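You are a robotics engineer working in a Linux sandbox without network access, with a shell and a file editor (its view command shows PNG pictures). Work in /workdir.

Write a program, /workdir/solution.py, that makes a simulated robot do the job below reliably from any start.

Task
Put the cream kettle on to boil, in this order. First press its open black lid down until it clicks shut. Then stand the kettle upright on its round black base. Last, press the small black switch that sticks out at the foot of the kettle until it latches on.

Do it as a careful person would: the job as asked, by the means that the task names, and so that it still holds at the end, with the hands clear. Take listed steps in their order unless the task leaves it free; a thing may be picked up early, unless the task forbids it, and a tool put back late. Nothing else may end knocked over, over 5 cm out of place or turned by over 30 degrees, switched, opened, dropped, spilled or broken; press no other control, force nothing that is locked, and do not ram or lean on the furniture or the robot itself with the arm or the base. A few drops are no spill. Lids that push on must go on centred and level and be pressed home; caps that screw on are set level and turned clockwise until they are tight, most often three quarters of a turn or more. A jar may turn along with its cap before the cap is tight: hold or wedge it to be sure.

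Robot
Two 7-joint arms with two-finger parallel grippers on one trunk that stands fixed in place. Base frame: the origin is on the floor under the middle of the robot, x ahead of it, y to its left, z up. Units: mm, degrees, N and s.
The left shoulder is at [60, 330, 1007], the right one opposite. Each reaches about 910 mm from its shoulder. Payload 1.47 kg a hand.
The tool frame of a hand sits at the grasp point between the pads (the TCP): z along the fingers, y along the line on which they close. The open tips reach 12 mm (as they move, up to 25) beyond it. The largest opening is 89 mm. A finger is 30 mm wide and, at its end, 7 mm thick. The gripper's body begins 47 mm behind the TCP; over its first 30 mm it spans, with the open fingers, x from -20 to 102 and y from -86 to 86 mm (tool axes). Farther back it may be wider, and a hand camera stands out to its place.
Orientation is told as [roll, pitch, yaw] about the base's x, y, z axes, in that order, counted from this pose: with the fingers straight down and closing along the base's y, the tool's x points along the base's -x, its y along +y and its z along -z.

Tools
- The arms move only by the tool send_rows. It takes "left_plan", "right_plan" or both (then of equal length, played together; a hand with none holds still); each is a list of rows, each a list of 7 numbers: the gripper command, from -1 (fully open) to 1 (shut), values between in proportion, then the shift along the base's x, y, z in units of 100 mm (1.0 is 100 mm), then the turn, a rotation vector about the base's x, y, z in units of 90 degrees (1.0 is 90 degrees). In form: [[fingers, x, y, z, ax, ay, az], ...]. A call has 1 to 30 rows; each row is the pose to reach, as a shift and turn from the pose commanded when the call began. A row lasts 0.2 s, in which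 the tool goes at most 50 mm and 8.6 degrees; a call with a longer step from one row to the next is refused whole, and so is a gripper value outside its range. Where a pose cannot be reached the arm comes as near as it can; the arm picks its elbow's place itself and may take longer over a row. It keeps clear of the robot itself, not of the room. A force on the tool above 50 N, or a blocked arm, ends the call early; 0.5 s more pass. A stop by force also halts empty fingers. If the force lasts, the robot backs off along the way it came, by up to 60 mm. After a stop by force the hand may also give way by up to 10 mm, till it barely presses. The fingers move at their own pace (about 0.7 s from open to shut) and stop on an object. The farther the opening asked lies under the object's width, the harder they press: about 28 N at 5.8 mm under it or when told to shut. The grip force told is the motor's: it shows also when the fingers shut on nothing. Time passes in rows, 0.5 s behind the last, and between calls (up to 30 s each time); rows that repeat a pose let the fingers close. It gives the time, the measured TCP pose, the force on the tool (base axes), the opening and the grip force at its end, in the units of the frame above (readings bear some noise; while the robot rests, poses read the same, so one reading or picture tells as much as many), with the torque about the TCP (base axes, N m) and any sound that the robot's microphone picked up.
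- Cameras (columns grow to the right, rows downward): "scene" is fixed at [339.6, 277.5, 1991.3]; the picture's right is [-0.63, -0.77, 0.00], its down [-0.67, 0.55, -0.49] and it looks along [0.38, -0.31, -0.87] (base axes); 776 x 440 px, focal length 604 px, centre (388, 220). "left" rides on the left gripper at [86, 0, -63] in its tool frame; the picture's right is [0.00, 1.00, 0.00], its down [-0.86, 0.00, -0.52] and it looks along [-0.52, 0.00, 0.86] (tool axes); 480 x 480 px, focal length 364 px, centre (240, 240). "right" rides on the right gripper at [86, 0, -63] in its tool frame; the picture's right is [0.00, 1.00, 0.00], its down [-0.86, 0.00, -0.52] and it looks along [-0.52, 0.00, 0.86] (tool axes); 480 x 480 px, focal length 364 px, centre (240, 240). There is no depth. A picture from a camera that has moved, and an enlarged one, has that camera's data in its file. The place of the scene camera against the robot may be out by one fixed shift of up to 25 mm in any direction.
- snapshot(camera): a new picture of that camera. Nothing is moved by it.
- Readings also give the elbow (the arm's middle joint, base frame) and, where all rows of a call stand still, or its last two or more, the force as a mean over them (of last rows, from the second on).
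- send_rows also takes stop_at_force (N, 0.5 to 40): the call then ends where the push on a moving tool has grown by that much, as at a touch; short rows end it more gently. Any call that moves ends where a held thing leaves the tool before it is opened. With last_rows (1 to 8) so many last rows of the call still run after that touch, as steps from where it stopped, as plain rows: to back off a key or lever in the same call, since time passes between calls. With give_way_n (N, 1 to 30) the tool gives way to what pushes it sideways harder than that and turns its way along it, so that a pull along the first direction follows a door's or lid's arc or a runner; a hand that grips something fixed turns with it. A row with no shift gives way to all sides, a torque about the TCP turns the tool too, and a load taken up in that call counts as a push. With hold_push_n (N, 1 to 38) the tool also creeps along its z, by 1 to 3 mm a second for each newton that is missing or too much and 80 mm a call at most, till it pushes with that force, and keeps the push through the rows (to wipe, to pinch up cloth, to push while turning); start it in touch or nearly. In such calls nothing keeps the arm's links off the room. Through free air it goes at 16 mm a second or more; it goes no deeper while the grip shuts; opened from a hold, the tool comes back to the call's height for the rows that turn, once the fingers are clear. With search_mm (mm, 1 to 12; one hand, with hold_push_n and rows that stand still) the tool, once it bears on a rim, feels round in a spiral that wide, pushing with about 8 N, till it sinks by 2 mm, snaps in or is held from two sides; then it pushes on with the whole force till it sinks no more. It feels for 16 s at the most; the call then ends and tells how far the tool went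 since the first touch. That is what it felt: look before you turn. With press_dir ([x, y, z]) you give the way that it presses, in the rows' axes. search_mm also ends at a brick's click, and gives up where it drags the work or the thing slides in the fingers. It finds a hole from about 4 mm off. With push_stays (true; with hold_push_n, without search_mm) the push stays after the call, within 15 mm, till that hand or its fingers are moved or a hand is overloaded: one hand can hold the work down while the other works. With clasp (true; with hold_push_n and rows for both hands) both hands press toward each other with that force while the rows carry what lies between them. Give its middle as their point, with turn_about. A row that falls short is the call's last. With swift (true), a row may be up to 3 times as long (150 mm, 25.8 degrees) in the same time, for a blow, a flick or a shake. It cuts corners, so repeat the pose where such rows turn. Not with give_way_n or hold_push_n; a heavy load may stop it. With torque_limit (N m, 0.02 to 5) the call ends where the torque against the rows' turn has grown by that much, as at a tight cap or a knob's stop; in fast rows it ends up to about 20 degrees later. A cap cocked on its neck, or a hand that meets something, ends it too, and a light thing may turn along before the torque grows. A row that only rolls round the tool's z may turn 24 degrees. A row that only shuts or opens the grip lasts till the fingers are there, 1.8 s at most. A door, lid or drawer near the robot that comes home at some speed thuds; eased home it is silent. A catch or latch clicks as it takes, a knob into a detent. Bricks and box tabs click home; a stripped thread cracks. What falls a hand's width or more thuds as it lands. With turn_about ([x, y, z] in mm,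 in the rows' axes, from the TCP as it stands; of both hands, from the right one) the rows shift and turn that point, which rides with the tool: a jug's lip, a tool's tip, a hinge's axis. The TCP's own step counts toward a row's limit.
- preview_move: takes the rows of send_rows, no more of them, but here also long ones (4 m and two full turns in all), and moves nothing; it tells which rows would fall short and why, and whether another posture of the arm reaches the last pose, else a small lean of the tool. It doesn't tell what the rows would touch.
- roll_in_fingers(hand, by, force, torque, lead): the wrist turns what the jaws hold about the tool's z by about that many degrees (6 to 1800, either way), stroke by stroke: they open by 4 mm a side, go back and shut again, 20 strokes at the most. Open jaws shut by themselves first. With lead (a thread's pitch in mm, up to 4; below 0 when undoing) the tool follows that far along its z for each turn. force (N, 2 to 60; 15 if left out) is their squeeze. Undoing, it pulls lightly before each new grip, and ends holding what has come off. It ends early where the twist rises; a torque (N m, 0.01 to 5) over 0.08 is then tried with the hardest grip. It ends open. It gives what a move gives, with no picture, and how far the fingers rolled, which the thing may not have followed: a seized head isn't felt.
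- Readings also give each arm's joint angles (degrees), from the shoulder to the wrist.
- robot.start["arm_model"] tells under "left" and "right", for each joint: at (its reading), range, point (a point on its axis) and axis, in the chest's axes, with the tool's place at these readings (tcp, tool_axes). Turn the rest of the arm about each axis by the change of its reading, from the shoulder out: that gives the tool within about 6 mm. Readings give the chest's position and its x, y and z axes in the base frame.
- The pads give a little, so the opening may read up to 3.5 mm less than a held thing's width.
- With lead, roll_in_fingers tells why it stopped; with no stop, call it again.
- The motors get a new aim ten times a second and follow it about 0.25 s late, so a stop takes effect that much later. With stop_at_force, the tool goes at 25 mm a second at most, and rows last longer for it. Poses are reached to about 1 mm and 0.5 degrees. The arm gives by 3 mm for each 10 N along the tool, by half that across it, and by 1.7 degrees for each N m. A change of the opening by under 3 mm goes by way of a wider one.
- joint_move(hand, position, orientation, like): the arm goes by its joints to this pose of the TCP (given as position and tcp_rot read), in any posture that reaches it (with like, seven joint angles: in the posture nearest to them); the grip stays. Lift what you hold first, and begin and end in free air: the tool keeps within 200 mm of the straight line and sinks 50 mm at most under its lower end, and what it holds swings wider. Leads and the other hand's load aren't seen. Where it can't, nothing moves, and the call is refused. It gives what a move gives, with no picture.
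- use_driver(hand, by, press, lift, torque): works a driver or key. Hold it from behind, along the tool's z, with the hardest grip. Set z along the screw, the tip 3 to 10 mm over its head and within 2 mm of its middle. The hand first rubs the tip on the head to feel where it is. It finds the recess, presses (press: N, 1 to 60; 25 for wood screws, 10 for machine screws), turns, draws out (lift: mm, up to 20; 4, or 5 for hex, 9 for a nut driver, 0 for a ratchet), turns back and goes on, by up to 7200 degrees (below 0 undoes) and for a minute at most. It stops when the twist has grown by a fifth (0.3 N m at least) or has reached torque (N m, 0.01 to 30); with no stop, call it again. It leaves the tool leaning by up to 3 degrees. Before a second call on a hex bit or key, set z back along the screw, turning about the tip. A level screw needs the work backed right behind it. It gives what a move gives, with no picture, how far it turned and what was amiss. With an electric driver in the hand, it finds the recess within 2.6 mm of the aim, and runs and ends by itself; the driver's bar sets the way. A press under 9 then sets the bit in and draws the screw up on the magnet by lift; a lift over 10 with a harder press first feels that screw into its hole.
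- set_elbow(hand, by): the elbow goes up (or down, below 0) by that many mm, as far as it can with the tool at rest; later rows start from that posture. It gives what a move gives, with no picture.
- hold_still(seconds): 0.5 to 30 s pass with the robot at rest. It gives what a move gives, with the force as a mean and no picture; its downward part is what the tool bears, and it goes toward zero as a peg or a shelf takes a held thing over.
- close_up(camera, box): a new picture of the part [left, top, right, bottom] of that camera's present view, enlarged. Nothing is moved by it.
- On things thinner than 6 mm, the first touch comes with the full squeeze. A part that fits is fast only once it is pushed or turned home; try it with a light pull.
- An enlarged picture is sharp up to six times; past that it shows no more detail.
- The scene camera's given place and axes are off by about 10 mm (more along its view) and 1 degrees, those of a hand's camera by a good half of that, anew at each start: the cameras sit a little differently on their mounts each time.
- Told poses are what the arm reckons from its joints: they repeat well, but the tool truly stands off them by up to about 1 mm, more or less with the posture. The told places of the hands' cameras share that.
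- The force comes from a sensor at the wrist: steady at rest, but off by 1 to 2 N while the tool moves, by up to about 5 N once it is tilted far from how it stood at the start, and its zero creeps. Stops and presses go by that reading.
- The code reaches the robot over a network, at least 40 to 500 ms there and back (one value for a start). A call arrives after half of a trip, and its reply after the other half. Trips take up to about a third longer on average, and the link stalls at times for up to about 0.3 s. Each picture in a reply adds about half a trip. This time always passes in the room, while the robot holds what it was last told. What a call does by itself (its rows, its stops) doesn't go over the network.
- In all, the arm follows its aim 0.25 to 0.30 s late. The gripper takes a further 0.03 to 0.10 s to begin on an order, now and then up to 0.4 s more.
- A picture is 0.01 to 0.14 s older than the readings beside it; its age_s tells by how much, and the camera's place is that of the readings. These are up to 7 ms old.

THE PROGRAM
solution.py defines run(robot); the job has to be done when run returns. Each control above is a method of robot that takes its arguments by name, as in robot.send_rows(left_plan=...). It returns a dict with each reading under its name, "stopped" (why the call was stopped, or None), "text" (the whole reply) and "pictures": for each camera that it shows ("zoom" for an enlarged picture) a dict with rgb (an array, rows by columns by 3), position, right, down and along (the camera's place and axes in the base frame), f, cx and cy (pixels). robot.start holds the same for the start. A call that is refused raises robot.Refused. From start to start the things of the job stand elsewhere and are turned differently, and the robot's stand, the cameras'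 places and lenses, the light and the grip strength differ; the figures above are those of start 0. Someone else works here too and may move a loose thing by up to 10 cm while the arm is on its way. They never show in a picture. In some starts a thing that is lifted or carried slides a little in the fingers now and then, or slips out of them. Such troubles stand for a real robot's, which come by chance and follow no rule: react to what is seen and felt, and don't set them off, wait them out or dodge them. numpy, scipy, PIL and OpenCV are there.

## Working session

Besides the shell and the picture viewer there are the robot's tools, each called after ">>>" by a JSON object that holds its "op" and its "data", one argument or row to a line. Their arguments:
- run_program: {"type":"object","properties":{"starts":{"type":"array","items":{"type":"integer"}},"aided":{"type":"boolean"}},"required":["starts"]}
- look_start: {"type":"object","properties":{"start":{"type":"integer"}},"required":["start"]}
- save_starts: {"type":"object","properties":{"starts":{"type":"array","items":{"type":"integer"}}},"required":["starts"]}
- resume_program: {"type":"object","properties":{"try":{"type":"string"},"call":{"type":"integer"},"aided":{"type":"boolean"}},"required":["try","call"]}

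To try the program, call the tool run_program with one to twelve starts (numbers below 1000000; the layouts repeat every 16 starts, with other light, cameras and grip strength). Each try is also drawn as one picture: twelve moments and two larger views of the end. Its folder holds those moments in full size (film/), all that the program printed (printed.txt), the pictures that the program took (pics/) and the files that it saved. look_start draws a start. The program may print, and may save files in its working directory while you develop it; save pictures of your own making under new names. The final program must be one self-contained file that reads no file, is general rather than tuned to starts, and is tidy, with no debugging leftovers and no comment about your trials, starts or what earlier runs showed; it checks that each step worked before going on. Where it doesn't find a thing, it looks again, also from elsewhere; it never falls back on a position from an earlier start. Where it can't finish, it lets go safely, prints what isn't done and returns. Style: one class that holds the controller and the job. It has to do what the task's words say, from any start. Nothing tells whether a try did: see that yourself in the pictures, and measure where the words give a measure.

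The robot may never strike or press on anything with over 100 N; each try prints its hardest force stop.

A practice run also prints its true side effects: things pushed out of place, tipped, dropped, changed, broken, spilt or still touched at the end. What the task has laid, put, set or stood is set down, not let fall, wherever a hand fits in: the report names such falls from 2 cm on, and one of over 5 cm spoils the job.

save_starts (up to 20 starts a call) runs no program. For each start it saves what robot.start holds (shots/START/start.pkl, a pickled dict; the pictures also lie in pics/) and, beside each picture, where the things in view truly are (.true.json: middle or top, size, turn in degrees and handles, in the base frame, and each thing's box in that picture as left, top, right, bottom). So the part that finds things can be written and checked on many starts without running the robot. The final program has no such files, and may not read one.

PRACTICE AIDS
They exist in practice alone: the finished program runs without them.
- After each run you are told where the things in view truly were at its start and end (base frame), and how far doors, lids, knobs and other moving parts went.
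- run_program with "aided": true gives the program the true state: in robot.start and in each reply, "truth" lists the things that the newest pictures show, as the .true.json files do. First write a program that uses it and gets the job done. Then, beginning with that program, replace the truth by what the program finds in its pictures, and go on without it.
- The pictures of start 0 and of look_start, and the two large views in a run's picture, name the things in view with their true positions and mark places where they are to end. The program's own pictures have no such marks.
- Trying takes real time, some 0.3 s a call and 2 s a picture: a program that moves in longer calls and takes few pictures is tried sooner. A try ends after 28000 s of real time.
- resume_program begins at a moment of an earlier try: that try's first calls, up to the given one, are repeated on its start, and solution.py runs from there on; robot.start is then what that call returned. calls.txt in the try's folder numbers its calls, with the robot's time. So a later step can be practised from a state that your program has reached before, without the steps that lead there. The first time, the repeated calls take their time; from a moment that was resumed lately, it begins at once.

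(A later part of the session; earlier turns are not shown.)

View /tmp/s.png

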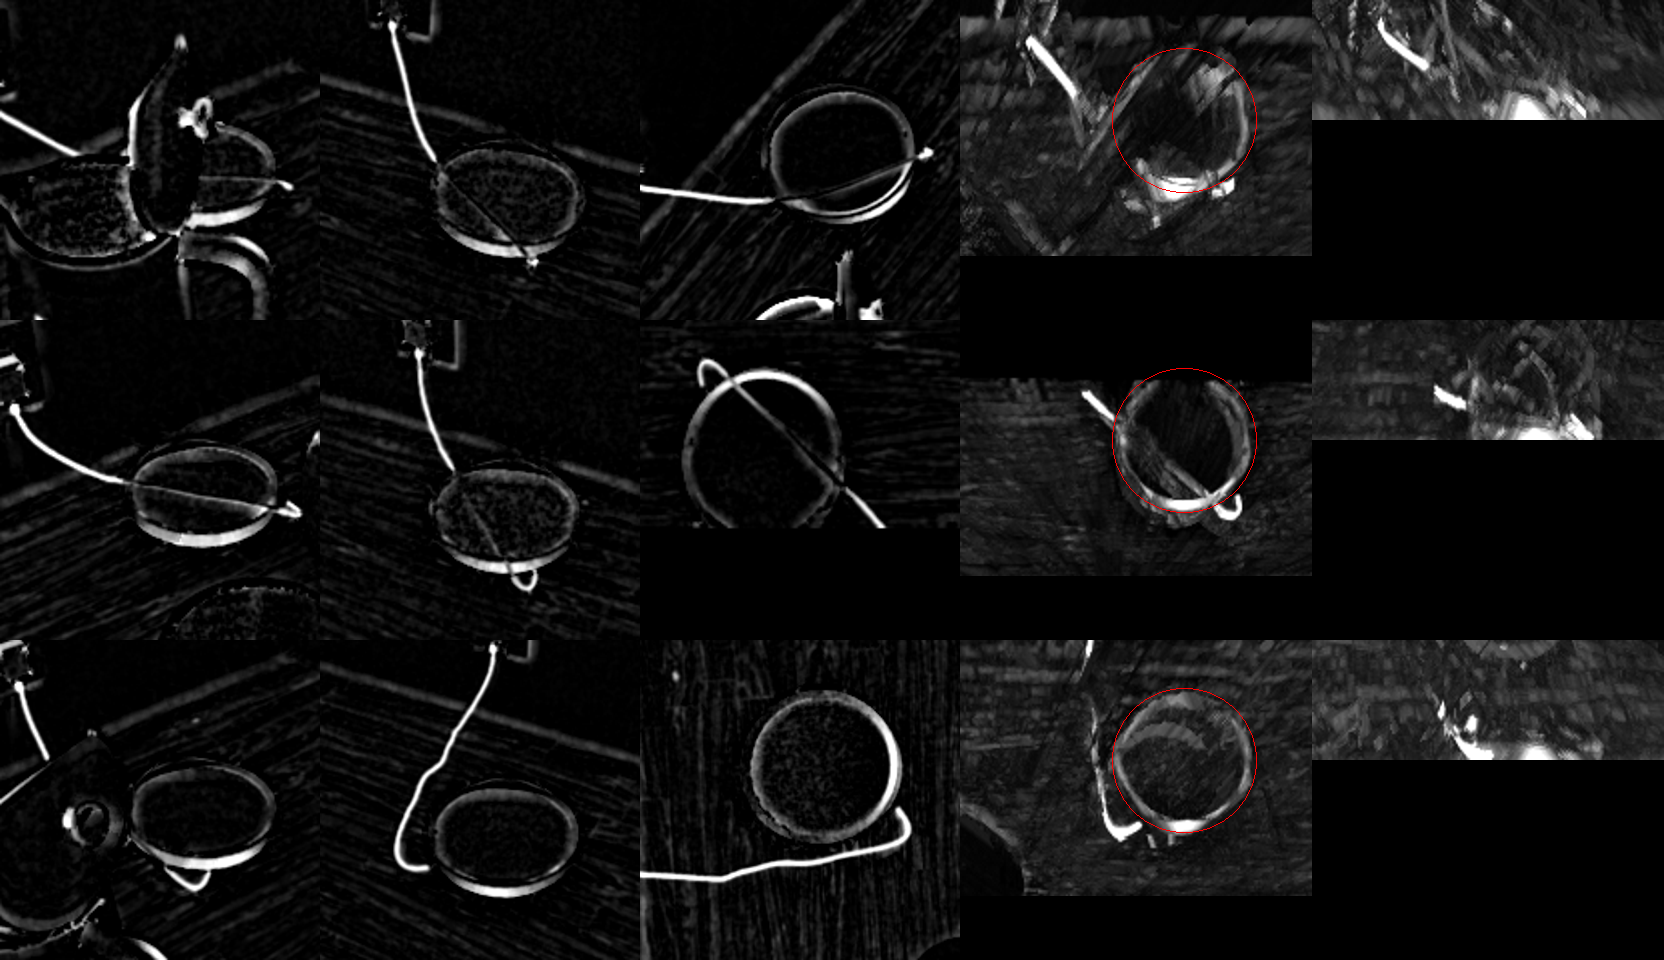

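```bash
cd /workdir/dev; wc -l sol.py; sed -n 1,420p sol.py
```

```text
1320 sol.py
"""Put the kettle on to boil: shut its lid, stand it on its base, latch its switch.

Kettle and base are found by fitting the outlines of their black parts to the pictures of all
three cameras; the same fit corrects how the cameras sit on their mounts. Every move is chosen
from a set of candidates that are checked against a model of the arms and of the things on the
counter. Lengths are in mm, angles in degrees, and a frame is a 4 x 4 matrix.
"""
from collections import namedtuple
from functools import partial
from itertools import product

import cv2
import numpy as np
from numpy.linalg import inv, norm
from scipy.ndimage import map_coordinates
from scipy.spatial.transform import Rotation

X, Y, Z = np.eye(3)
HANDS = ("left", "right")
OTHER = {"left": "right", "right": "left"}
OPEN = 88.8

# The kettle's frame lies in the middle of its foot, with x toward the handle.
COUNTER = 910.0
DISH_FLOOR = 17.0
DISH_RIM = 22.0
LID_OPEN = 82.0
SWITCH_ON = 14.0
SWITCH_SIDE = -60.0
KNOB_TOP = np.array([-74.3, 0.0, 27.3])
PADDLE_TOP = np.array([42.0, 0.0, 3.0])
HANDLE = [(58, 180), (97.6, 180.4), (111.5, 174.7), (121.4, 160.1),
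          (126.5, 74.3), (122.6, 58), (110.1, 45.4), (74, 35.5)]

# The belief is one vector: errors of the camera mounts, the kettle, its two joints, the base.
MOUNT = {"left": slice(0, 6), "right": slice(6, 12), "scene": slice(12, 18)}
KETTLE = slice(18, 24)
LID, SWITCH = 24, 25
BASE = slice(26, 28)

View = namedtuple("View", "camera rgb frame focal centre balls fingers")
Fit = namedtuple("Fit", "belief covariance tally")
Plan = namedtuple("Plan", "hand path track choice")


def frame(position=(0, 0, 0), turn=(0, 0, 0)):
    """Frames from positions and rotation vectors."""
    position, turn = np.broadcast_arrays(np.asarray(position, float), np.asarray(turn, float))
    axes = Rotation.from_rotvec(turn.reshape(-1, 3).copy(), degrees=True).as_matrix()
    result = np.zeros(position.shape[:-1] + (4, 4))
    result[..., :3, :3] = axes.reshape(position.shape + (3,))
    result[..., :3, 3] = position
    result[..., 3, 3] = 1
    return result


def aim(position, heading, pitch, roll=0.0):
    """A tool frame that points along a heading, pitched down, its camera on top at roll 0."""
    tilted = frame(position, heading * Z) @ frame(turn=(pitch + 90) * Y)
    return tilted @ frame(turn=(roll + 180) * Z)


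def place(frames, points):
    return np.asarray(points) @ np.swapaxes(frames[..., :3, :3], -1, -2) + frames[..., None, :3, 3]


def difference(start, end):
    """The shift and the rotation vector that lead from one frame to another."""
    axes = end[..., :3, :3] @ np.swapaxes(start[..., :3, :3], -1, -2)
    turn = Rotation.from_matrix(axes.reshape(-1, 3, 3)).as_rotvec(degrees=True)
    return end[..., :3, 3] - start[..., :3, 3], turn.reshape(axes.shape[:-1])


def moved(start, shift=(0, 0, 0), turn=(0, 0, 0)):
    """A frame shifted, and turned about its own origin, in the base's axes."""
    return frame(start[:3, 3] + shift, turn) @ frame(-start[:3, 3]) @ start


def between(frames, stride, swing):
    """Frames in small steps through the given ones, the first included."""
    steps = [frames[0]]
    for start, end in zip(frames, frames[1:]):
        shift, turn = difference(start, end)
        count = int(max(norm(shift) / stride, norm(turn) / swing)) + 1
        share = np.arange(1, count + 1)[:, None] / count
        steps.extend(moved(start, share * shift, share * turn))
    return np.array(steps)


def unit(vectors):
    return vectors / (norm(vectors, axis=-1, keepdims=True) + 1e-9)


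def bearing(vector):
    return np.degrees(np.arctan2(vector[1], vector[0]))


def wrapped(angle):
    return (angle + 180) % 360 - 180


def ring(radius, height, count, middle=0.0):
    angle = np.linspace(0, 2 * np.pi, count + 1)
    return np.column_stack([middle + radius * np.cos(angle), radius * np.sin(angle),
                            np.full(count + 1, height)])


# Signed distances to the solids, each in its own frame.

def to_line(u, v, corners):
    corners = np.asarray(corners, float)
    edge = np.diff(corners, axis=0)
    u, v = u[..., None] - corners[:-1, 0], v[..., None] - corners[:-1, 1]
    share = np.clip((u * edge[:, 0] + v * edge[:, 1]) / (edge ** 2).sum(1), 0, 1)
    return np.sqrt(((u - share * edge[:, 0]) ** 2 + (v - share * edge[:, 1]) ** 2).min(-1))


def to_turned(points, profile):
    radius, height = np.hypot(points[..., 0], points[..., 1]), points[..., 2]
    radii, heights = np.transpose(profile)
    distance = to_line(radius, height, [(0, heights[0]), *profile, (0, heights[-1])])
    inside = radius < np.interp(height, heights, radii, left=0, right=0)
    return np.where(inside, -distance, distance)


def to_box(points, middle, half):
    excess = np.abs(points - middle) - half
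    return norm(np.maximum(excess, 0), axis=-1) + np.minimum(excess.max(-1), 0)


def to_tube(points, corners, radius):
    return np.hypot(to_line(points[..., 0], points[..., 2], corners), points[..., 1]) - radius


def to_lid(points):
    profile = [(51, -7), (52, -3), (58, -2.5), (58, 2.6), (35, 8.1), (5, 10.1)]
    plate = np.maximum(to_turned(points + 60.7 * X, profile), -points[..., 0] - 102.3)
    knob = to_turned(points + 74.3 * X, [(1, 10), (1, 22), (7.1, 22.5)]) - 4.7
    return np.minimum(plate, knob)


SOLIDS = {
    "body": lambda p: np.minimum(to_turned(p, [(78.2, 15.3), (78.7, 25), (70.8, 100), (59.6, 196)]),
                                 to_tube(p, [(-52, 160), (-68, 186)], 12)),
    "foot": lambda p: to_turned(p, [(76.9, 0), (78.2, 15.3)]),
    "handle": lambda p: to_tube(p, HANDLE, 11.2),
    "lid": to_lid,
    "switch": lambda p: np.minimum(to_box(p, (39.1, 0, 0), (11.1, 10.1, 0)),
                                   to_box(p, (14, 0, 0), (13, 2.5, 0))) - 2.9,
    "base": lambda p: to_turned(p, [(89.5, 0), (90.2, DISH_RIM)]),
    "fingers": lambda p: to_box(np.abs(p + 20 * Z), (0, 48.5, 0), (14.2, 3, 30.1)) - 1,
    "mug": lambda p: np.minimum(to_turned(p, [(48, 0), (48, 96)]),
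                                to_box(p, (60, 0, 50), (20, 16, 38))),
}
KETTLE_PARTS = ("body", "foot", "handle", "lid", "switch")


def wire(corners, radius=0.0, spacing=5.0):
    """Rows of point, tangent and radius along a line whose sides can show as an outline."""
    rows = []
    for start, end in zip(np.array(corners, float), np.array(corners[1:], float)):
        count = max(1, round(norm(end - start) / spacing))
        rows += [[*(start + (end - start) * (i + 0.5) / count), *unit(end - start), radius]
                 for i in range(count)]
    return rows


def lid_edge(radius, height):
    return np.maximum(ring(radius, height, 64, -60.7), (-102.3, -np.inf, -np.inf))


WIRES = {part: np.array(rows) for part, rows in {
    "foot": wire(ring(76.9, 0, 72)) + wire(ring(78.2, 15.3, 72)),
    "handle": wire([(x, 0, z) for x, z in [(75, 180.2), *HANDLE[1:-1], (90, 39.9)]], 11.2, 4),
    "lid": (wire(lid_edge(58, 2.6)) + wire(lid_edge(58, -2.5)) + wire(lid_edge(51, -7))
            + wire(ring(7.1, 22.5, 16, -74.3), 4.7)),
    "switch": wire([(28, -10.1, 0), (50.2, -10.1, 0), (50.2, 10.1, 0), (28, 10.1, 0)], 2.9, 2.5),
    "base": wire(ring(89.5, 0, 80)) + wire(ring(90.2, DISH_RIM, 80)),
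    "fingers": sum((wire([(-14.2, 45.5 * s, -16), (-14.2, 45.5 * s, 10.2), (14.2, 45.4 * s, 10.2),
                          (14.2, 51.5 * s, 10.0), (14.2, 51.5 * s, 0)], 1, 2)
                    for s in (-1, 1)), []),
}.items()}


def kettle_frames(kettle, lid=0.0, switch=0.0):
    hinge = frame((61, 0, 199), lid * Y)
    pivot = frame(turn=SWITCH_SIDE * Z) @ frame((72, 0, 22), switch * Y)
    return dict(body=kettle, foot=kettle, handle=kettle, lid=kettle @ hinge, switch=kettle @ pivot)


def thing_frames(belief):
    x, y, z, lean_x, lean_y, yaw = belief[KETTLE]
    kettle = frame((x, y, z), (lean_x, lean_y, 0)) @ frame(turn=yaw * Z)
    return dict(kettle_frames(kettle, belief[LID], belief[SWITCH]),
                base=frame((*belief[BASE], COUNTER)))


def distances(frames, points):
    """Distances from points to each of the solids that the frames place."""
    return np.stack([SOLIDS[part]((points - at[:3, 3]) @ at[:3, :3])
                     for part, at in frames.items()], -1)


def first_hits(frames, eye, points):
    """The name of the solid that the ray through each point meets first, or ''."""
    far, way = norm(points - eye, axis=1), unit(points - eye)
    run = np.maximum(far - 350, 20)
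    hits = np.full(len(points), "", "U8")
    live = np.arange(len(points))
    while len(live):
        gaps = distances(frames, eye + run[live, None] * way[live])
        gap = gaps.min(1)
        met = gap < 0.1
        hits[live[met]] = np.array(list(frames))[gaps.argmin(1)[met]]
        run[live] += np.maximum(gap, 2)
        live = live[~met & (run[live] < far[live] + 500)]
    return hits


# The hand as a set of balls, in rows of x, y, z, radius and whether the ball is black.

def tip_length(width):
    return np.sqrt(55 ** 2 - (width / 2 - 8.9) ** 2) - 30.6


def finger_balls(width):
    y, z = width / 2, tip_length(width)
    balls = [(x, y + 3.6, z - back, 3.7)
             for x in (-11.8, -4, 4, 11.8) for back in range(3, 42, 6)]
    balls += [(x, y + 7, z - back, 6.5) for x in (-4, 4) for back in (20, 29, 38)]
    balls += [(x, y + 10, z - 46, 7) for x in (-10, 0, 10)]
    return np.array([(x, side * y, z, r, 1) for x, y, z, r in balls for side in (-1, 1)])


def palm_balls(width):
    y, z = width / 2, tip_length(width)
    links = [(0, y + 18, z - 53, 11), (0, y + 27, z - 62, 10), (0, 0.6 * y + 55, -46 - 0.7 * y, 9),
             (-9, y / 2 + 15, z / 2 - 58, 9), (9, y / 2 + 15, z / 2 - 58, 9)]
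    balls = [(x, side * y, z, r, 1) for x, y, z, r in links for side in (-1, 1)]
    balls += [(-42, 0, -107, 25, 1), (90, 0, -78, 24, 1), (58, 0, -112, 14, 1)]
    balls += [(x, y, -64, 16, 0) for x in (-8, 8) for y in (-42, -21, 0, 21, 42)]
    balls += [(0, y, -97, 32, 0) for y in (-28, 0, 28)] + [(0, y, -138, 41, 0) for y in (-15, 15)]
    return np.array(balls + [(0, 0, z, 45, 0) for z in (-180, -220, -262)])


def placed_balls(frames, balls):
    middles = place(frames, balls[:, :3])
    return np.concatenate([middles, np.broadcast_to(balls[:, 3:], middles.shape[:-1] + (2,))], -1)


def hand_balls(tools, width):
    return placed_balls(tools, np.vstack([finger_balls(width), palm_balls(width)]))


def clearance(frames, balls):
    return (distances(frames, balls[..., :3]).min(-1) - balls[..., 3]).min(-1)


# Pictures.

def camera_frame(view, belief):
    mount = belief[MOUNT[view.camera]]
    return view.frame @ frame(mount[:3], mount[3:])


def project(view, camera, points):
    local = (points - camera[:3, 3]) @ camera[:3, :3]
    return view.focal * local[..., :2] / np.maximum(local[..., 2:], 1) + view.centre


def behind_robot(view, eye, points):
    """Which points the robot hides, or backs with one of its black parts."""
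    middles, radii, black = view.balls[:, :3] - eye, view.balls[:, 3], view.balls[:, 4] > 0
    along = unit(points - eye) @ middles.T
    aside = (middles ** 2).sum(1) - along ** 2
    crossed = (aside < (radii + 2 + 0.012 * along) ** 2) & (along > radii + 15)
    return (crossed & (black | (along < norm(points - eye, axis=1)[:, None]))).any(1)


def outlines(view, belief):
    """For each black part, the points and normals (in its frame) of its outline on light ground."""
    frames = dict(thing_frames(belief), **view.fingers)
    eye = camera_frame(view, belief)[:3, 3]
    names, points, normals = [], [], []
    for part in frames.keys() & WIRES.keys():
        middle, tangent, radius = np.split(WIRES[part], [3, 6], axis=1)
        middle = place(frames[part], middle)
        side = unit(np.cross(tangent @ frames[part][:3, :3].T, middle - eye))
        names += [part] * 2 * len(side)
        points += [middle + radius * side, middle - radius * side]
        normals += [side, -side]
    names, points, normals = np.array(names), np.vstack(points), np.vstack(normals)
    pixels = project(view, camera_frame(view, belief), points)
    keep = ((pixels > 4) & (pixels < np.array(view.rgb.shape[1::-1]) - 4)).all(1)
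    keep &= (names == "fingers") | ~behind_robot(view, eye, points)
    margin = np.maximum(2.5 * norm(points - eye, axis=1, keepdims=True) / view.focal, 2)
    for offset in (0.7, margin, -1.5):
        hits = first_hits(frames, eye, (points + offset * normals)[keep])
        light = (hits == "") | ((hits == "body") & (names[keep] != "lid"))
        keep[keep] = light if np.min(offset) > 0 else hits == names[keep]
    return {part: (place(inv(frames[part]), points[keep & (names == part)]),
                   normals[keep & (names == part)] @ frames[part][:3, :3])
            for part in sorted(set(names[keep]))}


def find_edges(view, pixels, normals, reach):
    """How far along each normal the picture steps from black to light, and whether it does."""
    steps = np.arange(-reach - 1, reach + 2.6, 0.25)
    across = normals[:, ::-1] * (1, -1)
    spots = (pixels[:, None, None] + steps[:, None, None] * normals[:, None, None]
             + np.array([-1, 0, 1])[:, None] * across[:, None, None] - 0.5)
    red = map_coordinates(view.rgb[..., 0], [spots[..., 1], spots[..., 0]], float,
                          order=1, mode="nearest").mean(2)
    inner, outer, beyond, steps = red[:, :-14], red[:, 8:-6], red[:, 14:], steps[4:-10]
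    rise, ground = outer - inner, np.minimum(outer, beyond)
    merit = (ground - inner) * (inner < 0.72 * ground) * np.exp(-0.5 * (steps / reach) ** 2)
    best = merit.argmax(1)[:, None]
    weight = np.maximum(rise - 0.5 * np.take_along_axis(rise, best, 1), 0)
    weight *= np.abs(steps - steps[best]) < 1.3
    blur = 0.2  # blur eats into black things by this many pixels
    return (weight * steps).sum(1) / (weight.sum(1) + 1e-9) + blur, merit.max(1) > 12


def fit_outlines(views, belief, covariance, reaches):
    """The belief that lays the outlines on the pictures' edges, sought over shrinking reaches.

    The tally gives, for each camera and part, how many outline points lie on an edge, of how many.
    """
    prior, stiffness, belief = belief, inv(covariance), belief.copy()
    for reach in reaches:
        trials = belief + 0.01 * np.vstack([np.zeros(len(belief)), np.eye(len(belief))])
        things = [thing_frames(trial) for trial in trials]
        slopes, misses, weights, scales, tally = [], [], [], [], {}
        for view in views:
            cameras = [camera_frame(view, trial) for trial in trials]
            for part, (points, normals) in outlines(view, belief).items():
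                frames = [{**each, **view.fingers}[part] for each in things]
                pixels = np.array([project(view, camera, place(at, points))
                                   for camera, at in zip(cameras, frames)])
                out = project(view, cameras[0], place(frames[0], points + 0.1 * normals))
                out = unit(out - pixels[0])
                size = norm(place(frames[0], points[:1]) - cameras[0][:3, 3]) / view.focal
                span = np.clip(round(reach / size), 3, 30)
                miss, seen = find_edges(view, pixels[0], out, span)
                noise = np.hypot(0.4, 0.4 / size)
                slopes.append(((pixels[1:] - pixels[0]) * out).sum(-1).T / 0.01)
                misses.append(miss)
                trust = 0.15 if part == "fingers" else 1
                weights.append(trust * seen / noise ** 2 / (2 + len(miss) / 12))
                scales.append(np.full(len(miss), span / 3))
                tally[view.camera, part] = np.sum(seen & (np.abs(miss) < 2.5 * noise)), len(miss)
        if not tally:
            return Fit(prior, covariance, tally)
        slopes, misses, weights, scales = map(np.concatenate, (slopes, misses, weights, scales))
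        step = np.zeros(len(belief))
        for widen in (3, 2, 1.5, 1, 1, 1):
            robust = weights / (1 + ((misses - slopes @ step) / (widen * scales)) ** 2) ** 2
            robust /= np.maximum(scales / 2, 1)
            information = stiffness + (slopes.T * robust) @ slopes
            pull = (slopes.T * robust) @ misses + stiffness @ (prior - belief)
            step = np.linalg.solve(information, pull)
        belief += step
    return Fit(belief, inv(information), tally)


def agreement(fit, parts, cameras=MOUNT):
    """The share of these parts' outline that lies on edges; low where little of it shows."""
    counts = [fit.tally.get(key, (0, 0)) for key in product(cameras, parts)]
    on_edge, total = np.sum(counts, axis=0)
    return on_edge / (total + 4)


def kettle_agreement(fit):
    return min(agreement(fit, KETTLE_PARTS), agreement(fit, ["handle", "switch"]) + 0.1)


def colour_maps(view, belief, known):
    """Evidence from -1 to 1 for each colour; 0 where the robot or a known kettle is in the way."""
    camera = camera_frame(view, belief)
    red, green, blue = cv2.split(cv2.GaussianBlur(view.rgb.astype(np.float32), (0, 0), 1.5) + 1)
    wood = (red > 1.25 * blue) & (red < 1.6 * green) & (red > np.percentile(red, 40))
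    wood = wood if wood.any() else red > 0
    black = np.clip((0.5 - red / np.median(red[wood])) / 0.1, -1, 1)
    pale = np.clip((blue / red - np.median((blue / red)[wood]) - 0.08) / 0.05, -1, 1)
    ruddy = np.clip((red / green / np.median((red / green)[wood]) - 1.18) / 0.15, -0.3, 1)
    maps = dict(black=black, light=-black, cream=np.minimum(pale, -black), red=ruddy)
    usable = np.ones(red.shape, np.float32)
    for ball in np.vstack([view.balls, *known]):
        depth = (ball[:3] - camera[:3, 3]) @ camera[:3, 2]
        if depth > ball[3] + 15:
            middle = tuple(int(v) for v in project(view, camera, ball[:3]))
            cv2.circle(usable, middle, int(1.15 * view.focal * ball[3] / depth) + 2, 0, -1)
    usable[[0, -1]] = usable[:, [0, -1]] = 0
    return {colour: evidence * usable for colour, evidence in maps.items()}


def kettle_pattern(lid):
    """Groups of colour, points and least facing of the camera, by which the kettle is searched."""
    parts = kettle_frames(np.eye(4), lid)
    bar = WIRES["handle"][::4, :3]
    return [("black", place(parts["lid"], np.vstack([ring(38, 3, 9, -60), [(-60, 0, 3)]])), -2),
            ("black", bar, -0.5),
            ("black", place(parts["switch"], ring(5, 0, 3, 38)), -0.3),
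            ("light", np.vstack([bar[3:-2] + 30 * Y, bar[3:-2] - 30 * Y]), -0.5),
            ("light", ring(110, 0, 14), -0.2),
            ("cream", np.vstack([ring(76, 45, 14), ring(70, 110, 14), ring(63, 165, 14)]), 0.1),
            ("cream", np.vstack([ring(78, 30, 12), ring(62, 180, 12)]), 0.1)]


BASE_PATTERN = [("black", ring(75, 18, 16), -2), ("black", ring(35, 18, 8), -2),
                ("light", ring(112, 5, 16), -2)]
MUG_PATTERN = [("red", np.vstack([ring(40, height, 12) for height in (15, 45, 72)]), 0.2),
               ("red", np.array([(52, 0, 76), (62, 0, 72), (70, 0, 62), (71, 0, 48)]), -0.7)]


def search(views, belief, pattern, spots, yaws=(0,), known=()):
    """Rows of score, x, y, z and yaw for the places that fit the pattern best."""
    scores = np.zeros((len(yaws), len(spots)))
    for view in views:
        camera, maps = camera_frame(view, belief), colour_maps(view, belief, known)
```

```bash
cd /workdir/dev; sed -n 420,860p sol.py
```

```text
        camera, maps = camera_frame(view, belief), colour_maps(view, belief, known)
        toward = unit((camera[:3, 3] - spots) * (1, 1, 0))
        for (row, yaw), (colour, points, facing) in product(enumerate(yaws), pattern):
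            points = place(frame(turn=yaw * Z), points)
            shown = toward @ unit(points * (1, 1, 0)).T > facing
            u, v = project(view, camera, spots[:, None] + points).T
            height, width = maps[colour].shape
            evidence = maps[colour][np.clip(v, 0, height - 1).astype(int),
                                    np.clip(u, 0, width - 1).astype(int)].T
            scores[row] += (evidence * shown).sum(1) / (shown.sum(1) + 1) / len(pattern)
    best = []
    for _ in range(4):
        row, spot = np.unravel_index(scores.argmax(), scores.shape)
        best.append([scores[row, spot], *spots[spot], yaws[row]])
        alike = np.abs(wrapped(np.array(yaws) - yaws[row])) < 25
        scores[np.ix_(alike, norm(spots - spots[spot], axis=1) < 35)] = -np.inf
    return np.array(best)


def grid(xs, ys, height):
    return np.array([(x, y, height) for x in xs for y in ys], float)


COUNTER_SPOTS = grid(np.arange(480, 1080, 12), np.arange(-480, 420, 12), COUNTER)


# The grip: the fingers straddle the handle's bar slantwise, one inside the loop and one outside
# and lower, so that the kettle's weight wedges the bar between them instead of turning it.
SLANT = 42.0
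ENTRY_WIDTH = 80.0
LOOSE_WIDTH = 68.0
HOLD_WIDTH = 55.0
GRIP_RISE = 12.0
CARRY_HEIGHT = 36.0
LEAST_LOAD = 7.0
CLEAR_OF_BASE = 190.0
KETTLE_BALLS = np.array([(0, 0, 20, 82, 0), (0, 0, 95, 80, 0), (0, 0, 170, 80, 0),
                         (112, 0, 60, 28, 0), (112, 0, 115, 28, 0), (105, 0, 170, 30, 0),
                         (55, -95, 22, 22, 0)])

FULL_STRETCH = 641.0
SHOULDER_TORQUE = 50.0
HOME = np.array([0.0, 0, 0, 95, 0, 35, 0])
LOOKOUTS = [{"left": ((430, 330, 1420), (760, 80, 950)),
             "right": ((430, -260, 1420), (800, -80, 930))},
            {"left": ((520, 380, 1480), (700, 200, 950)),
             "right": ((560, -300, 1450), (900, -220, 920))},
            {"left": ((560, 200, 1450), (900, -60, 950)),
             "right": ((420, -180, 1480), (680, 60, 950))}]


def straddle(skew, pitch):
    """The tool, in the kettle's frame, with its open fingers round the handle's bar."""
    return aim((124.3, 0, 117 - 0.35 * pitch), 180 + skew, pitch, SLANT) @ frame(12 * Z)


def backed(tool, distance):
    return tool @ frame(-distance * Z)


def upright(position, yaw):
    return frame(position, np.multiply.outer(yaw, Z))


def resting(spot, base):
    """Position and lean of a kettle that stands at this spot, on the counter or on its base."""
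    distance, inward = norm(base - spot), unit(base - spot)
    if distance < 90:
        return (*spot, COUNTER + DISH_RIM - 2, 0, 0)
    lean = np.arctan2(DISH_RIM, distance - 13) if distance < 167 else 0
    return (*spot, COUNTER + 77 * np.sin(lean), *np.degrees(lean) * inward[::-1] * (1, -1))


def looking(eye, target):
    """The tool frame that puts the hand's camera at the eye, facing the target."""
    way = np.subtract(target, eye)
    pitch = np.degrees(np.arctan2(-way[2], norm(way[:2]))) - 31
    return aim(eye, bearing(way), pitch) @ frame((-86, 0, 63))


def touching(tool, lid):
    """The shut hand, brought along the lid's normal from this frame until it meets the lid."""
    tool = moved(tool, 70 * lid[:3, 2])
    for _ in range(8):
        gap = clearance({"lid": lid}, placed_balls(tool, finger_balls(0)))
        tool = moved(tool, -gap * lid[:3, 2])
    return tool


def on_fingertip(tool):
    """The frame that puts the lower edge of the shut fingertips where this frame's origin is."""
    return tool @ frame((14, 0, 1 - tip_length(0)))


class KettleJob:
    """The controller and the job. A step that does not go as planned raises RuntimeError."""

    def __init__(self, robot):
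        self.robot = robot
        self.readings = dict(robot.start)
        self.width = {hand: min(self.readings[hand + "_width"], OPEN) for hand in HANDS}
        self.arms = {hand: self.arm_model(hand) for hand in HANDS}
        self.random = np.random.default_rng(0)
        self.clicked = False

        self.belief = np.zeros(28)
        self.belief[LID] = LID_OPEN
        hand_error, scene_error = [5] * 3 + [0.6] * 3, [18] * 3 + [1] * 3
        self.covariance = np.diag(np.square(2 * hand_error + scene_error + [10] * 10))
        self.cameras = list(HANDS)
        self.found = self.sure = False
        self.mug = None

        self.grip = None
        self.free_spot = None
        self.empty_force = 0.0
        self.way_out = None
        self.lid_pressed = False

    # The job.

    def run(self):
        for _ in range(16):
            try:
                if not self.sure and not self.survey():
                    break
                step = self.next_step()
                if step is None:
                    print("Done: the lid is shut, the kettle is on its base and switched on.")
                    return
                step()
            except (RuntimeError, self.robot.Refused) as trouble:
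                print("Setback:", trouble)
                self.recover()
        print("Not done:", ", ".join(self.open_points()) or "the last check")

    def open_points(self):
        states = {"finding the kettle and its base": self.sure,
                  "shutting the lid": self.lid_shut(),
                  "standing the kettle on its base": self.sure and self.seated(),
                  "switching it on": self.sure and self.switched_on()}
        return [name for name, done in states.items() if not done]

    def next_step(self):
        if not self.lid_shut():
            return self.shut_lid
        if not self.seated():
            return self.bring_to_base
        return None if self.switched_on() else self.switch_on

    def lid_shut(self):
        return self.lid_pressed and self.belief[LID] < 4

    def seated(self):
        _, _, z, *lean, _ = self.belief[KETTLE]
        return self.off_base() < 6 and abs(z - COUNTER - DISH_FLOOR) < 3 and norm(lean) < 1.6

    def switched_on(self):
        return self.belief[SWITCH] > 0.65 * SWITCH_ON

    def recover(self):
        """Set down what is held, take the hand out, and look again."""
        for step in (self.carry_back, self.put_down, self.withdraw, self.look):
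            try:
                step()
            except (RuntimeError, self.robot.Refused) as trouble:
                print("Setback while recovering:", trouble)

    def shut_lid(self):
        plan = self.choose("the lid", 0, self.lid_options())
        self.get_ready(plan, 0)
        hand, path = plan.hand, self.lid_path(*plan.choice)
        self.way_out, self.clicked = (hand, 90 * Z, 0), False
        if self.follow(hand, path[:-1], stop_at_force=10):
            raise RuntimeError("the hand met something on its way over the lid")
        pressed = self.follow(hand, path[-1:], stride=4, stop_at_force=9)
        self.withdraw()
        self.belief[LID] = 0
        self.look()
        self.lid_pressed = self.clicked or pressed
        if not self.lid_shut():
            raise RuntimeError("the lid is not shut")

    def lid_options(self):
        kettle, yaw = self.kettle(), self.belief[KETTLE][5]
        falling = [kettle_frames(kettle, a) for a in range(82, 0, -10) if a < self.belief[LID] + 6]
        for hand, offset, pitch, radius in product(HANDS, (0, -20, 20, -40, 40), (22, 34, 46),
                                                   (76, 96, 106)):
            heading = bearing(kettle[:3, 3] - self.shoulder(hand)) + offset
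            path = self.lid_path(heading, pitch, radius)
            palm = placed_balls(path, palm_balls(0))
            gap = min(clearance(frames, palm[:4]).min() for frames in falling)
            gap = min(gap, clearance(kettle_frames(kettle), palm).min())
            entry = clearance(falling[0], hand_balls(between(path[:2], 10, 10), 0)).min()
            if min(gap, entry) > 7:
                cost = (25 * np.cos(np.radians(heading - yaw)) + 0.2 * abs(offset) - min(gap, 25)
                        + 0.5 * (radius - 76) + max(self.stretch(hand, path).max() - 590, 0))
                yield cost, hand, path, (heading, pitch, radius)

    def lid_path(self, heading, pitch, radius):
        """Shut fingers follow the lid down, this far from its hinge, and then press on its knob."""
        angles = [a for a in (82, 73, 62, 48, 32, 16) if a < self.belief[LID] + 6] or [16]
        lids = [kettle_frames(self.kettle(), angle)["lid"] for angle in angles]
        arc = [touching(backed(aim(place(lid, [(-radius, 0, 20)])[0], heading, pitch), 15), lid)
               for lid in lids]
        start = moved(arc[0], 18 * lids[0][:3, 2])
        knob = place(kettle_frames(self.kettle())["lid"], [KNOB_TOP])[0]
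        press = on_fingertip(aim(knob, heading, pitch))
        return np.array([moved(start, 55 * Z), start, *arc,
                         moved(press, 12 * Z), moved(press, -9 * Z)])

    def bring_to_base(self):
        try:
            plan = self.choose("the handle", ENTRY_WIDTH, self.carry_options(), loaded=True)
        except RuntimeError:
            self.shove()
            return
        grasp, heading = plan.choice
        self.pick_up(plan, grasp)
        self.carry(heading)
        self.put_down()
        self.withdraw()
        self.look()
        if not self.seated():
            raise RuntimeError("the kettle does not sit in its base")

    def carry_options(self):
        """Grips for the right hand, with headings at the base that leave the switch in reach."""
        kettle, base = self.kettle(), self.base()
        line = bearing(base - self.shoulder("right"))
        for skew, pitch, offset in product((-82, -75, -68, -61), (17, 23, 29), range(-42, 15, 7)):
            grasp, heading = straddle(skew, pitch), line + offset
            goal = upright(base + DISH_FLOOR * Z, heading - 180 - skew)
            way = between([moved(kettle, CARRY_HEIGHT * Z), moved(goal, 25 * Z)], 50, 12)
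            path = np.array([backed(kettle @ grasp, 110), kettle @ grasp, *(way @ grasp),
                             goal @ grasp, backed(goal @ grasp, 90)])
            stretch = self.stretch("right", path)
            if stretch.max() < FULL_STRETCH and self.kettle_gap(way, with_base=False) > 10:
                cost = (abs(skew + 77) + abs(pitch - 20) + 0.4 * abs(offset + 14)
                        + max(stretch[:2].max() - 610, 0) + max(stretch[2:].max() - 610, 0))
                yield cost, "right", path, (grasp, heading)

    def pick_up(self, plan, grasp):
        hand = plan.hand
        self.get_ready(plan, OPEN, loaded=True)
        self.way_out = (hand, 0, 70)
        self.creep(hand, [backed(self.kettle() @ grasp, 55)])
        self.confirm()
        self.set_width(hand, ENTRY_WIDTH)
        self.creep(hand, [backed(self.kettle() @ grasp, 50), self.kettle() @ grasp])
        self.confirm(5)
        self.follow(hand, [self.kettle() @ grasp])
        self.empty_force = self.readings[hand + "_ft_force"][2]
        self.set_width(hand, LOOSE_WIDTH)
        self.follow(hand, [moved(self.tool(hand), GRIP_RISE * Z)], stride=5)
        self.grip = inv(self.tool(hand)) @ self.kettle()
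        self.set_width(hand, HOLD_WIDTH)
        rise = COUNTER + CARRY_HEIGHT - self.belief[KETTLE][2]
        self.follow(hand, [moved(self.tool(hand), rise * Z)], stride=4)
        self.grip = inv(moved(self.tool(hand), 5 * Z)) @ moved(self.kettle(), rise * Z)
        self.check_load()

    def carry(self, heading):
        """Take the kettle low over the counter until it hangs just over the middle of the dish."""
        for _ in range(10):
            position, yaw = self.belief[KETTLE][:3], self.belief[KETTLE][5]
            turn = wrapped(heading - bearing(self.tool("right")[:3, 2]))
            distance, height = self.off_base(), position[2] - COUNTER
            if distance < 2 and height < DISH_RIM + 11 and norm(self.belief[KETTLE][3:5]) < 1.5:
                return
            goal = DISH_RIM + 6 if distance < 8 else CARRY_HEIGHT
            start = upright((*position[:2], COUNTER + np.clip(height, goal, goal + 10)), yaw)
            end = upright(self.base() + goal * Z, yaw + turn)
            if distance > CLEAR_OF_BASE:
                self.free_spot = start
            if distance > 8:
                if self.kettle_gap(between([start, end], 30, 10), with_base=False) < 0:
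                    raise RuntimeError("the mug is in the kettle's way")
                seat = moved(end, (DISH_FLOOR - goal) * Z)
                way = between([start, end, seat], 50, 12) @ inv(self.grip)
                self.trim_elbow("right", way, loaded=True)
                self.glide(start)
            share = min(1 - 200 / distance, 300 / distance) if distance > 270 else 1
            self.glide(moved(start, *np.multiply(share, difference(start, end))))
            self.check_load()
        if self.off_base() > 4:
            raise RuntimeError("the kettle does not stay over its base")

    def carry_back(self):
        """Take a kettle that hangs over the rim of its base back to where it can stand."""
        if self.grip is None or self.free_spot is None or self.load() < LEAST_LOAD:
            return
        kettle = self.tool("right") @ self.grip
        if 4 < norm(kettle[:2, 3] - self.belief[BASE]) < CLEAR_OF_BASE:
            self.glide(self.free_spot)

    def glide(self, kettle):
        """Move the held kettle to this frame, starting and stopping gently."""
        start = self.tool("right") @ self.grip
        shift, turn = difference(start, kettle)
        count = int(np.clip(max(norm(shift) / 11, norm(turn) / 2.2), 3, 30))
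        share = (1 - np.cos(np.linspace(0, np.pi, count + 1)[1:, None])) / 2
        if self.send("right", moved(start, share * shift, share * turn) @ inv(self.grip)):
            raise RuntimeError("the carry was stopped")

    def load(self):
        return self.empty_force - self.readings["right_ft_force"][2]

    def check_load(self):
        if self.load() < LEAST_LOAD:
            raise RuntimeError("the hand does not bear the kettle")
        self.look()
        if norm(self.belief[KETTLE][3:5]) > 14:
            raise RuntimeError("the kettle hangs askew")

    def put_down(self):
        """Lower a held kettle until it stands, and open the fingers evenly round its handle."""
        if self.grip is None:
            return
        if self.load() > 4:
            self.follow("right", [moved(self.tool("right"), -60 * Z)], stride=2.5,
                        stop_at_force=max(self.load() - 4, 3))
        self.belief[KETTLE] = self.as_numbers(self.tool("right") @ self.grip)
        self.grip, self.way_out = None, ("right", 0, 90)
        self.set_width("right", LOOSE_WIDTH)
        try:
            self.look()
        finally:
            tool = self.tool("right")
            shift = place(self.kettle(), [(124.3, 0, 110)])[0] - tool[:3, 3]
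            shift -= (shift @ tool[:3, 2]) * tool[:3, 2]
            self.follow("right", [moved(tool, shift)], stride=5, stop_at_force=4)
            self.set_width("right", ENTRY_WIDTH)

    def shove(self):
        """Slide or turn the kettle on the counter so that its handle comes within reach."""
        plan = self.choose("the kettle's side", 0, self.shove_options())
        self.get_ready(plan, 0)
        hand, path = plan.hand, self.shove_path(*plan.choice)
        self.way_out = (hand, 0, 90)
        self.creep(hand, path[:2])
        self.confirm()
        path = self.shove_path(*plan.choice)
        stopped = self.follow(hand, path[1:-2], stride=8, swing=3, stop_at_force=16)
        self.belief[KETTLE] = self.as_numbers(self.tool(hand) @ inv(plan.choice[0]))
        self.follow(hand, [self.tool(hand) @ frame(16 * X)], stride=8)
        self.withdraw()
        self.look()
        if stopped:
            raise RuntimeError("the kettle does not slide")

    def shove_options(self):
        """Pushes with the flank of the shut fingers, on the handle's bar or on the body."""
        kettle, yaw = self.kettle(), self.belief[KETTLE][5]
        pushes = []
        for side, offset, pitch in product((-1, 1), (0, -20, 20), (25, 40)):
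            tool = aim((124.3, 0, 110), 180 + offset, pitch, -90 * side) @ frame(26.4 * X)
            pushes += [(tool, frame(turn=side * angle * Z)) for angle in (25, 40, 55, 70)]
        for side, way in product((-1, 1), range(-210, 0, 15)):
            tool = aim((0, 0, 80), way - yaw + 90 * side, 25, -90 * side) @ frame(88 * X)
            pushes += [(tool, frame(-length * tool[:3, 0])) for length in (60, 110, 160)]
        for tool, motion in pushes:
            end = kettle @ motion
            gain = self.awkwardness(kettle) - self.awkwardness(end)
            on_counter = end[0, 3] > min(kettle[0, 3] - 5, 635) and end[1, 3] < kettle[1, 3] + 20
            if gain < 8 or not on_counter:
                continue
            path = self.shove_path(tool, motion)
            entry = hand_balls(between(path[:2], 15, 10), 0)
            if (clearance(kettle_frames(kettle), entry).min() > 9
                    and self.kettle_gap(between([kettle, end], 30, 10)) > 10):
                for hand in HANDS:
                    stretch = self.stretch(hand, path).max()
                    cost = 0.15 * norm(path[2, :3, 3] - path[-3, :3, 3]) + max(stretch - 600, 0)
                    yield cost - gain, hand, path, (tool, motion)

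    def shove_path(self, tool, motion):
        pushed = self.kettle() @ between([np.eye(4), motion], 40, 10) @ tool
        before, after = pushed[0] @ frame(16 * X), pushed[-1] @ frame(16 * X)
        return np.array([backed(before, 90), before, *pushed, after, backed(after, 90)])

    def awkwardness(self, kettle):
        """How badly a kettle in this frame stands for the right hand's grip."""
        tool = kettle @ straddle(-77, 20)
        sideways = wrapped(bearing(tool[:3, 2]) - bearing(tool[:3, 3] - self.shoulder("right")))
        stretch = self.stretch("right", np.array([tool, backed(tool, 110)])).max()
        return max(stretch - 570, 0) + 1.5 * max(abs(sideways) - 20, 0)

    def switch_on(self):
        plan = self.choose("the switch", 0, self.switch_options())
        self.get_ready(plan, 0)
        hand, path = plan.hand, self.switch_path(*plan.choice)
        self.way_out = (hand, 25 * Z, 110)
        self.creep(hand, path[:2])
        self.confirm()
        self.clicked = False
        self.follow(hand, self.switch_path(*plan.choice)[1:], stride=2.5, stop_at_force=12)
        self.follow(hand, [moved(self.tool(hand), 25 * Z)], stride=10)
        self.withdraw()
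        self.look()
        if not self.switched_on():
            raise RuntimeError("the switch has not latched")

    def switch_options(self):
        inward = self.belief[KETTLE][5] + SWITCH_SIDE + 180
        for hand, offset, pitch in product(HANDS, range(-75, 76, 15), (30, 42, 55)):
            path = self.switch_path(inward + offset, pitch)
            others = kettle_frames(self.kettle())
            del others["switch"]
            gap = clearance(others, hand_balls(between(path, 15, 10), 0)).min()
            if gap > 7:
                stretch = self.stretch(hand, path).max()
                cost = 0.5 * abs(offset) + abs(pitch - 42) + max(stretch - 590, 0) - min(gap, 20)
                yield cost, hand, path, (inward + offset, pitch)

    def switch_path(self, heading, pitch):
        paddle = place(kettle_frames(self.kettle())["switch"], [PADDLE_TOP])[0]
        touch = on_fingertip(aim(paddle, heading, pitch))
        above = moved(touch, 18 * Z)
        return np.array([backed(above, 80), above, moved(touch, -17 * Z)])

    def get_ready(self, plan, width, loaded=False):
        """Post the other hand as a lookout, go to the path's start and check nothing has moved."""
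        self.watch(OTHER[plan.hand], plan)
        self.set_width(plan.hand, min(width, self.width[plan.hand]))
        self.travel(plan.hand, plan.track[0], plan.path[0])
        self.set_width(plan.hand, width)
        self.trim_elbow(plan.hand, plan.path, loaded)
        self.confirm()

    def confirm(self, tolerance=12):
        marks = [(0, 0, 100), (124, 0, 100)]
        before = place(self.kettle(), marks)
        self.look()
        if norm(place(self.kettle(), marks) - before, axis=1).max() > tolerance:
            raise RuntimeError("the kettle is no longer where it was")

    def withdraw(self):
        """Take the hand out of where it worked, giving way to whatever it catches on."""
        if self.way_out is None:
            return
```

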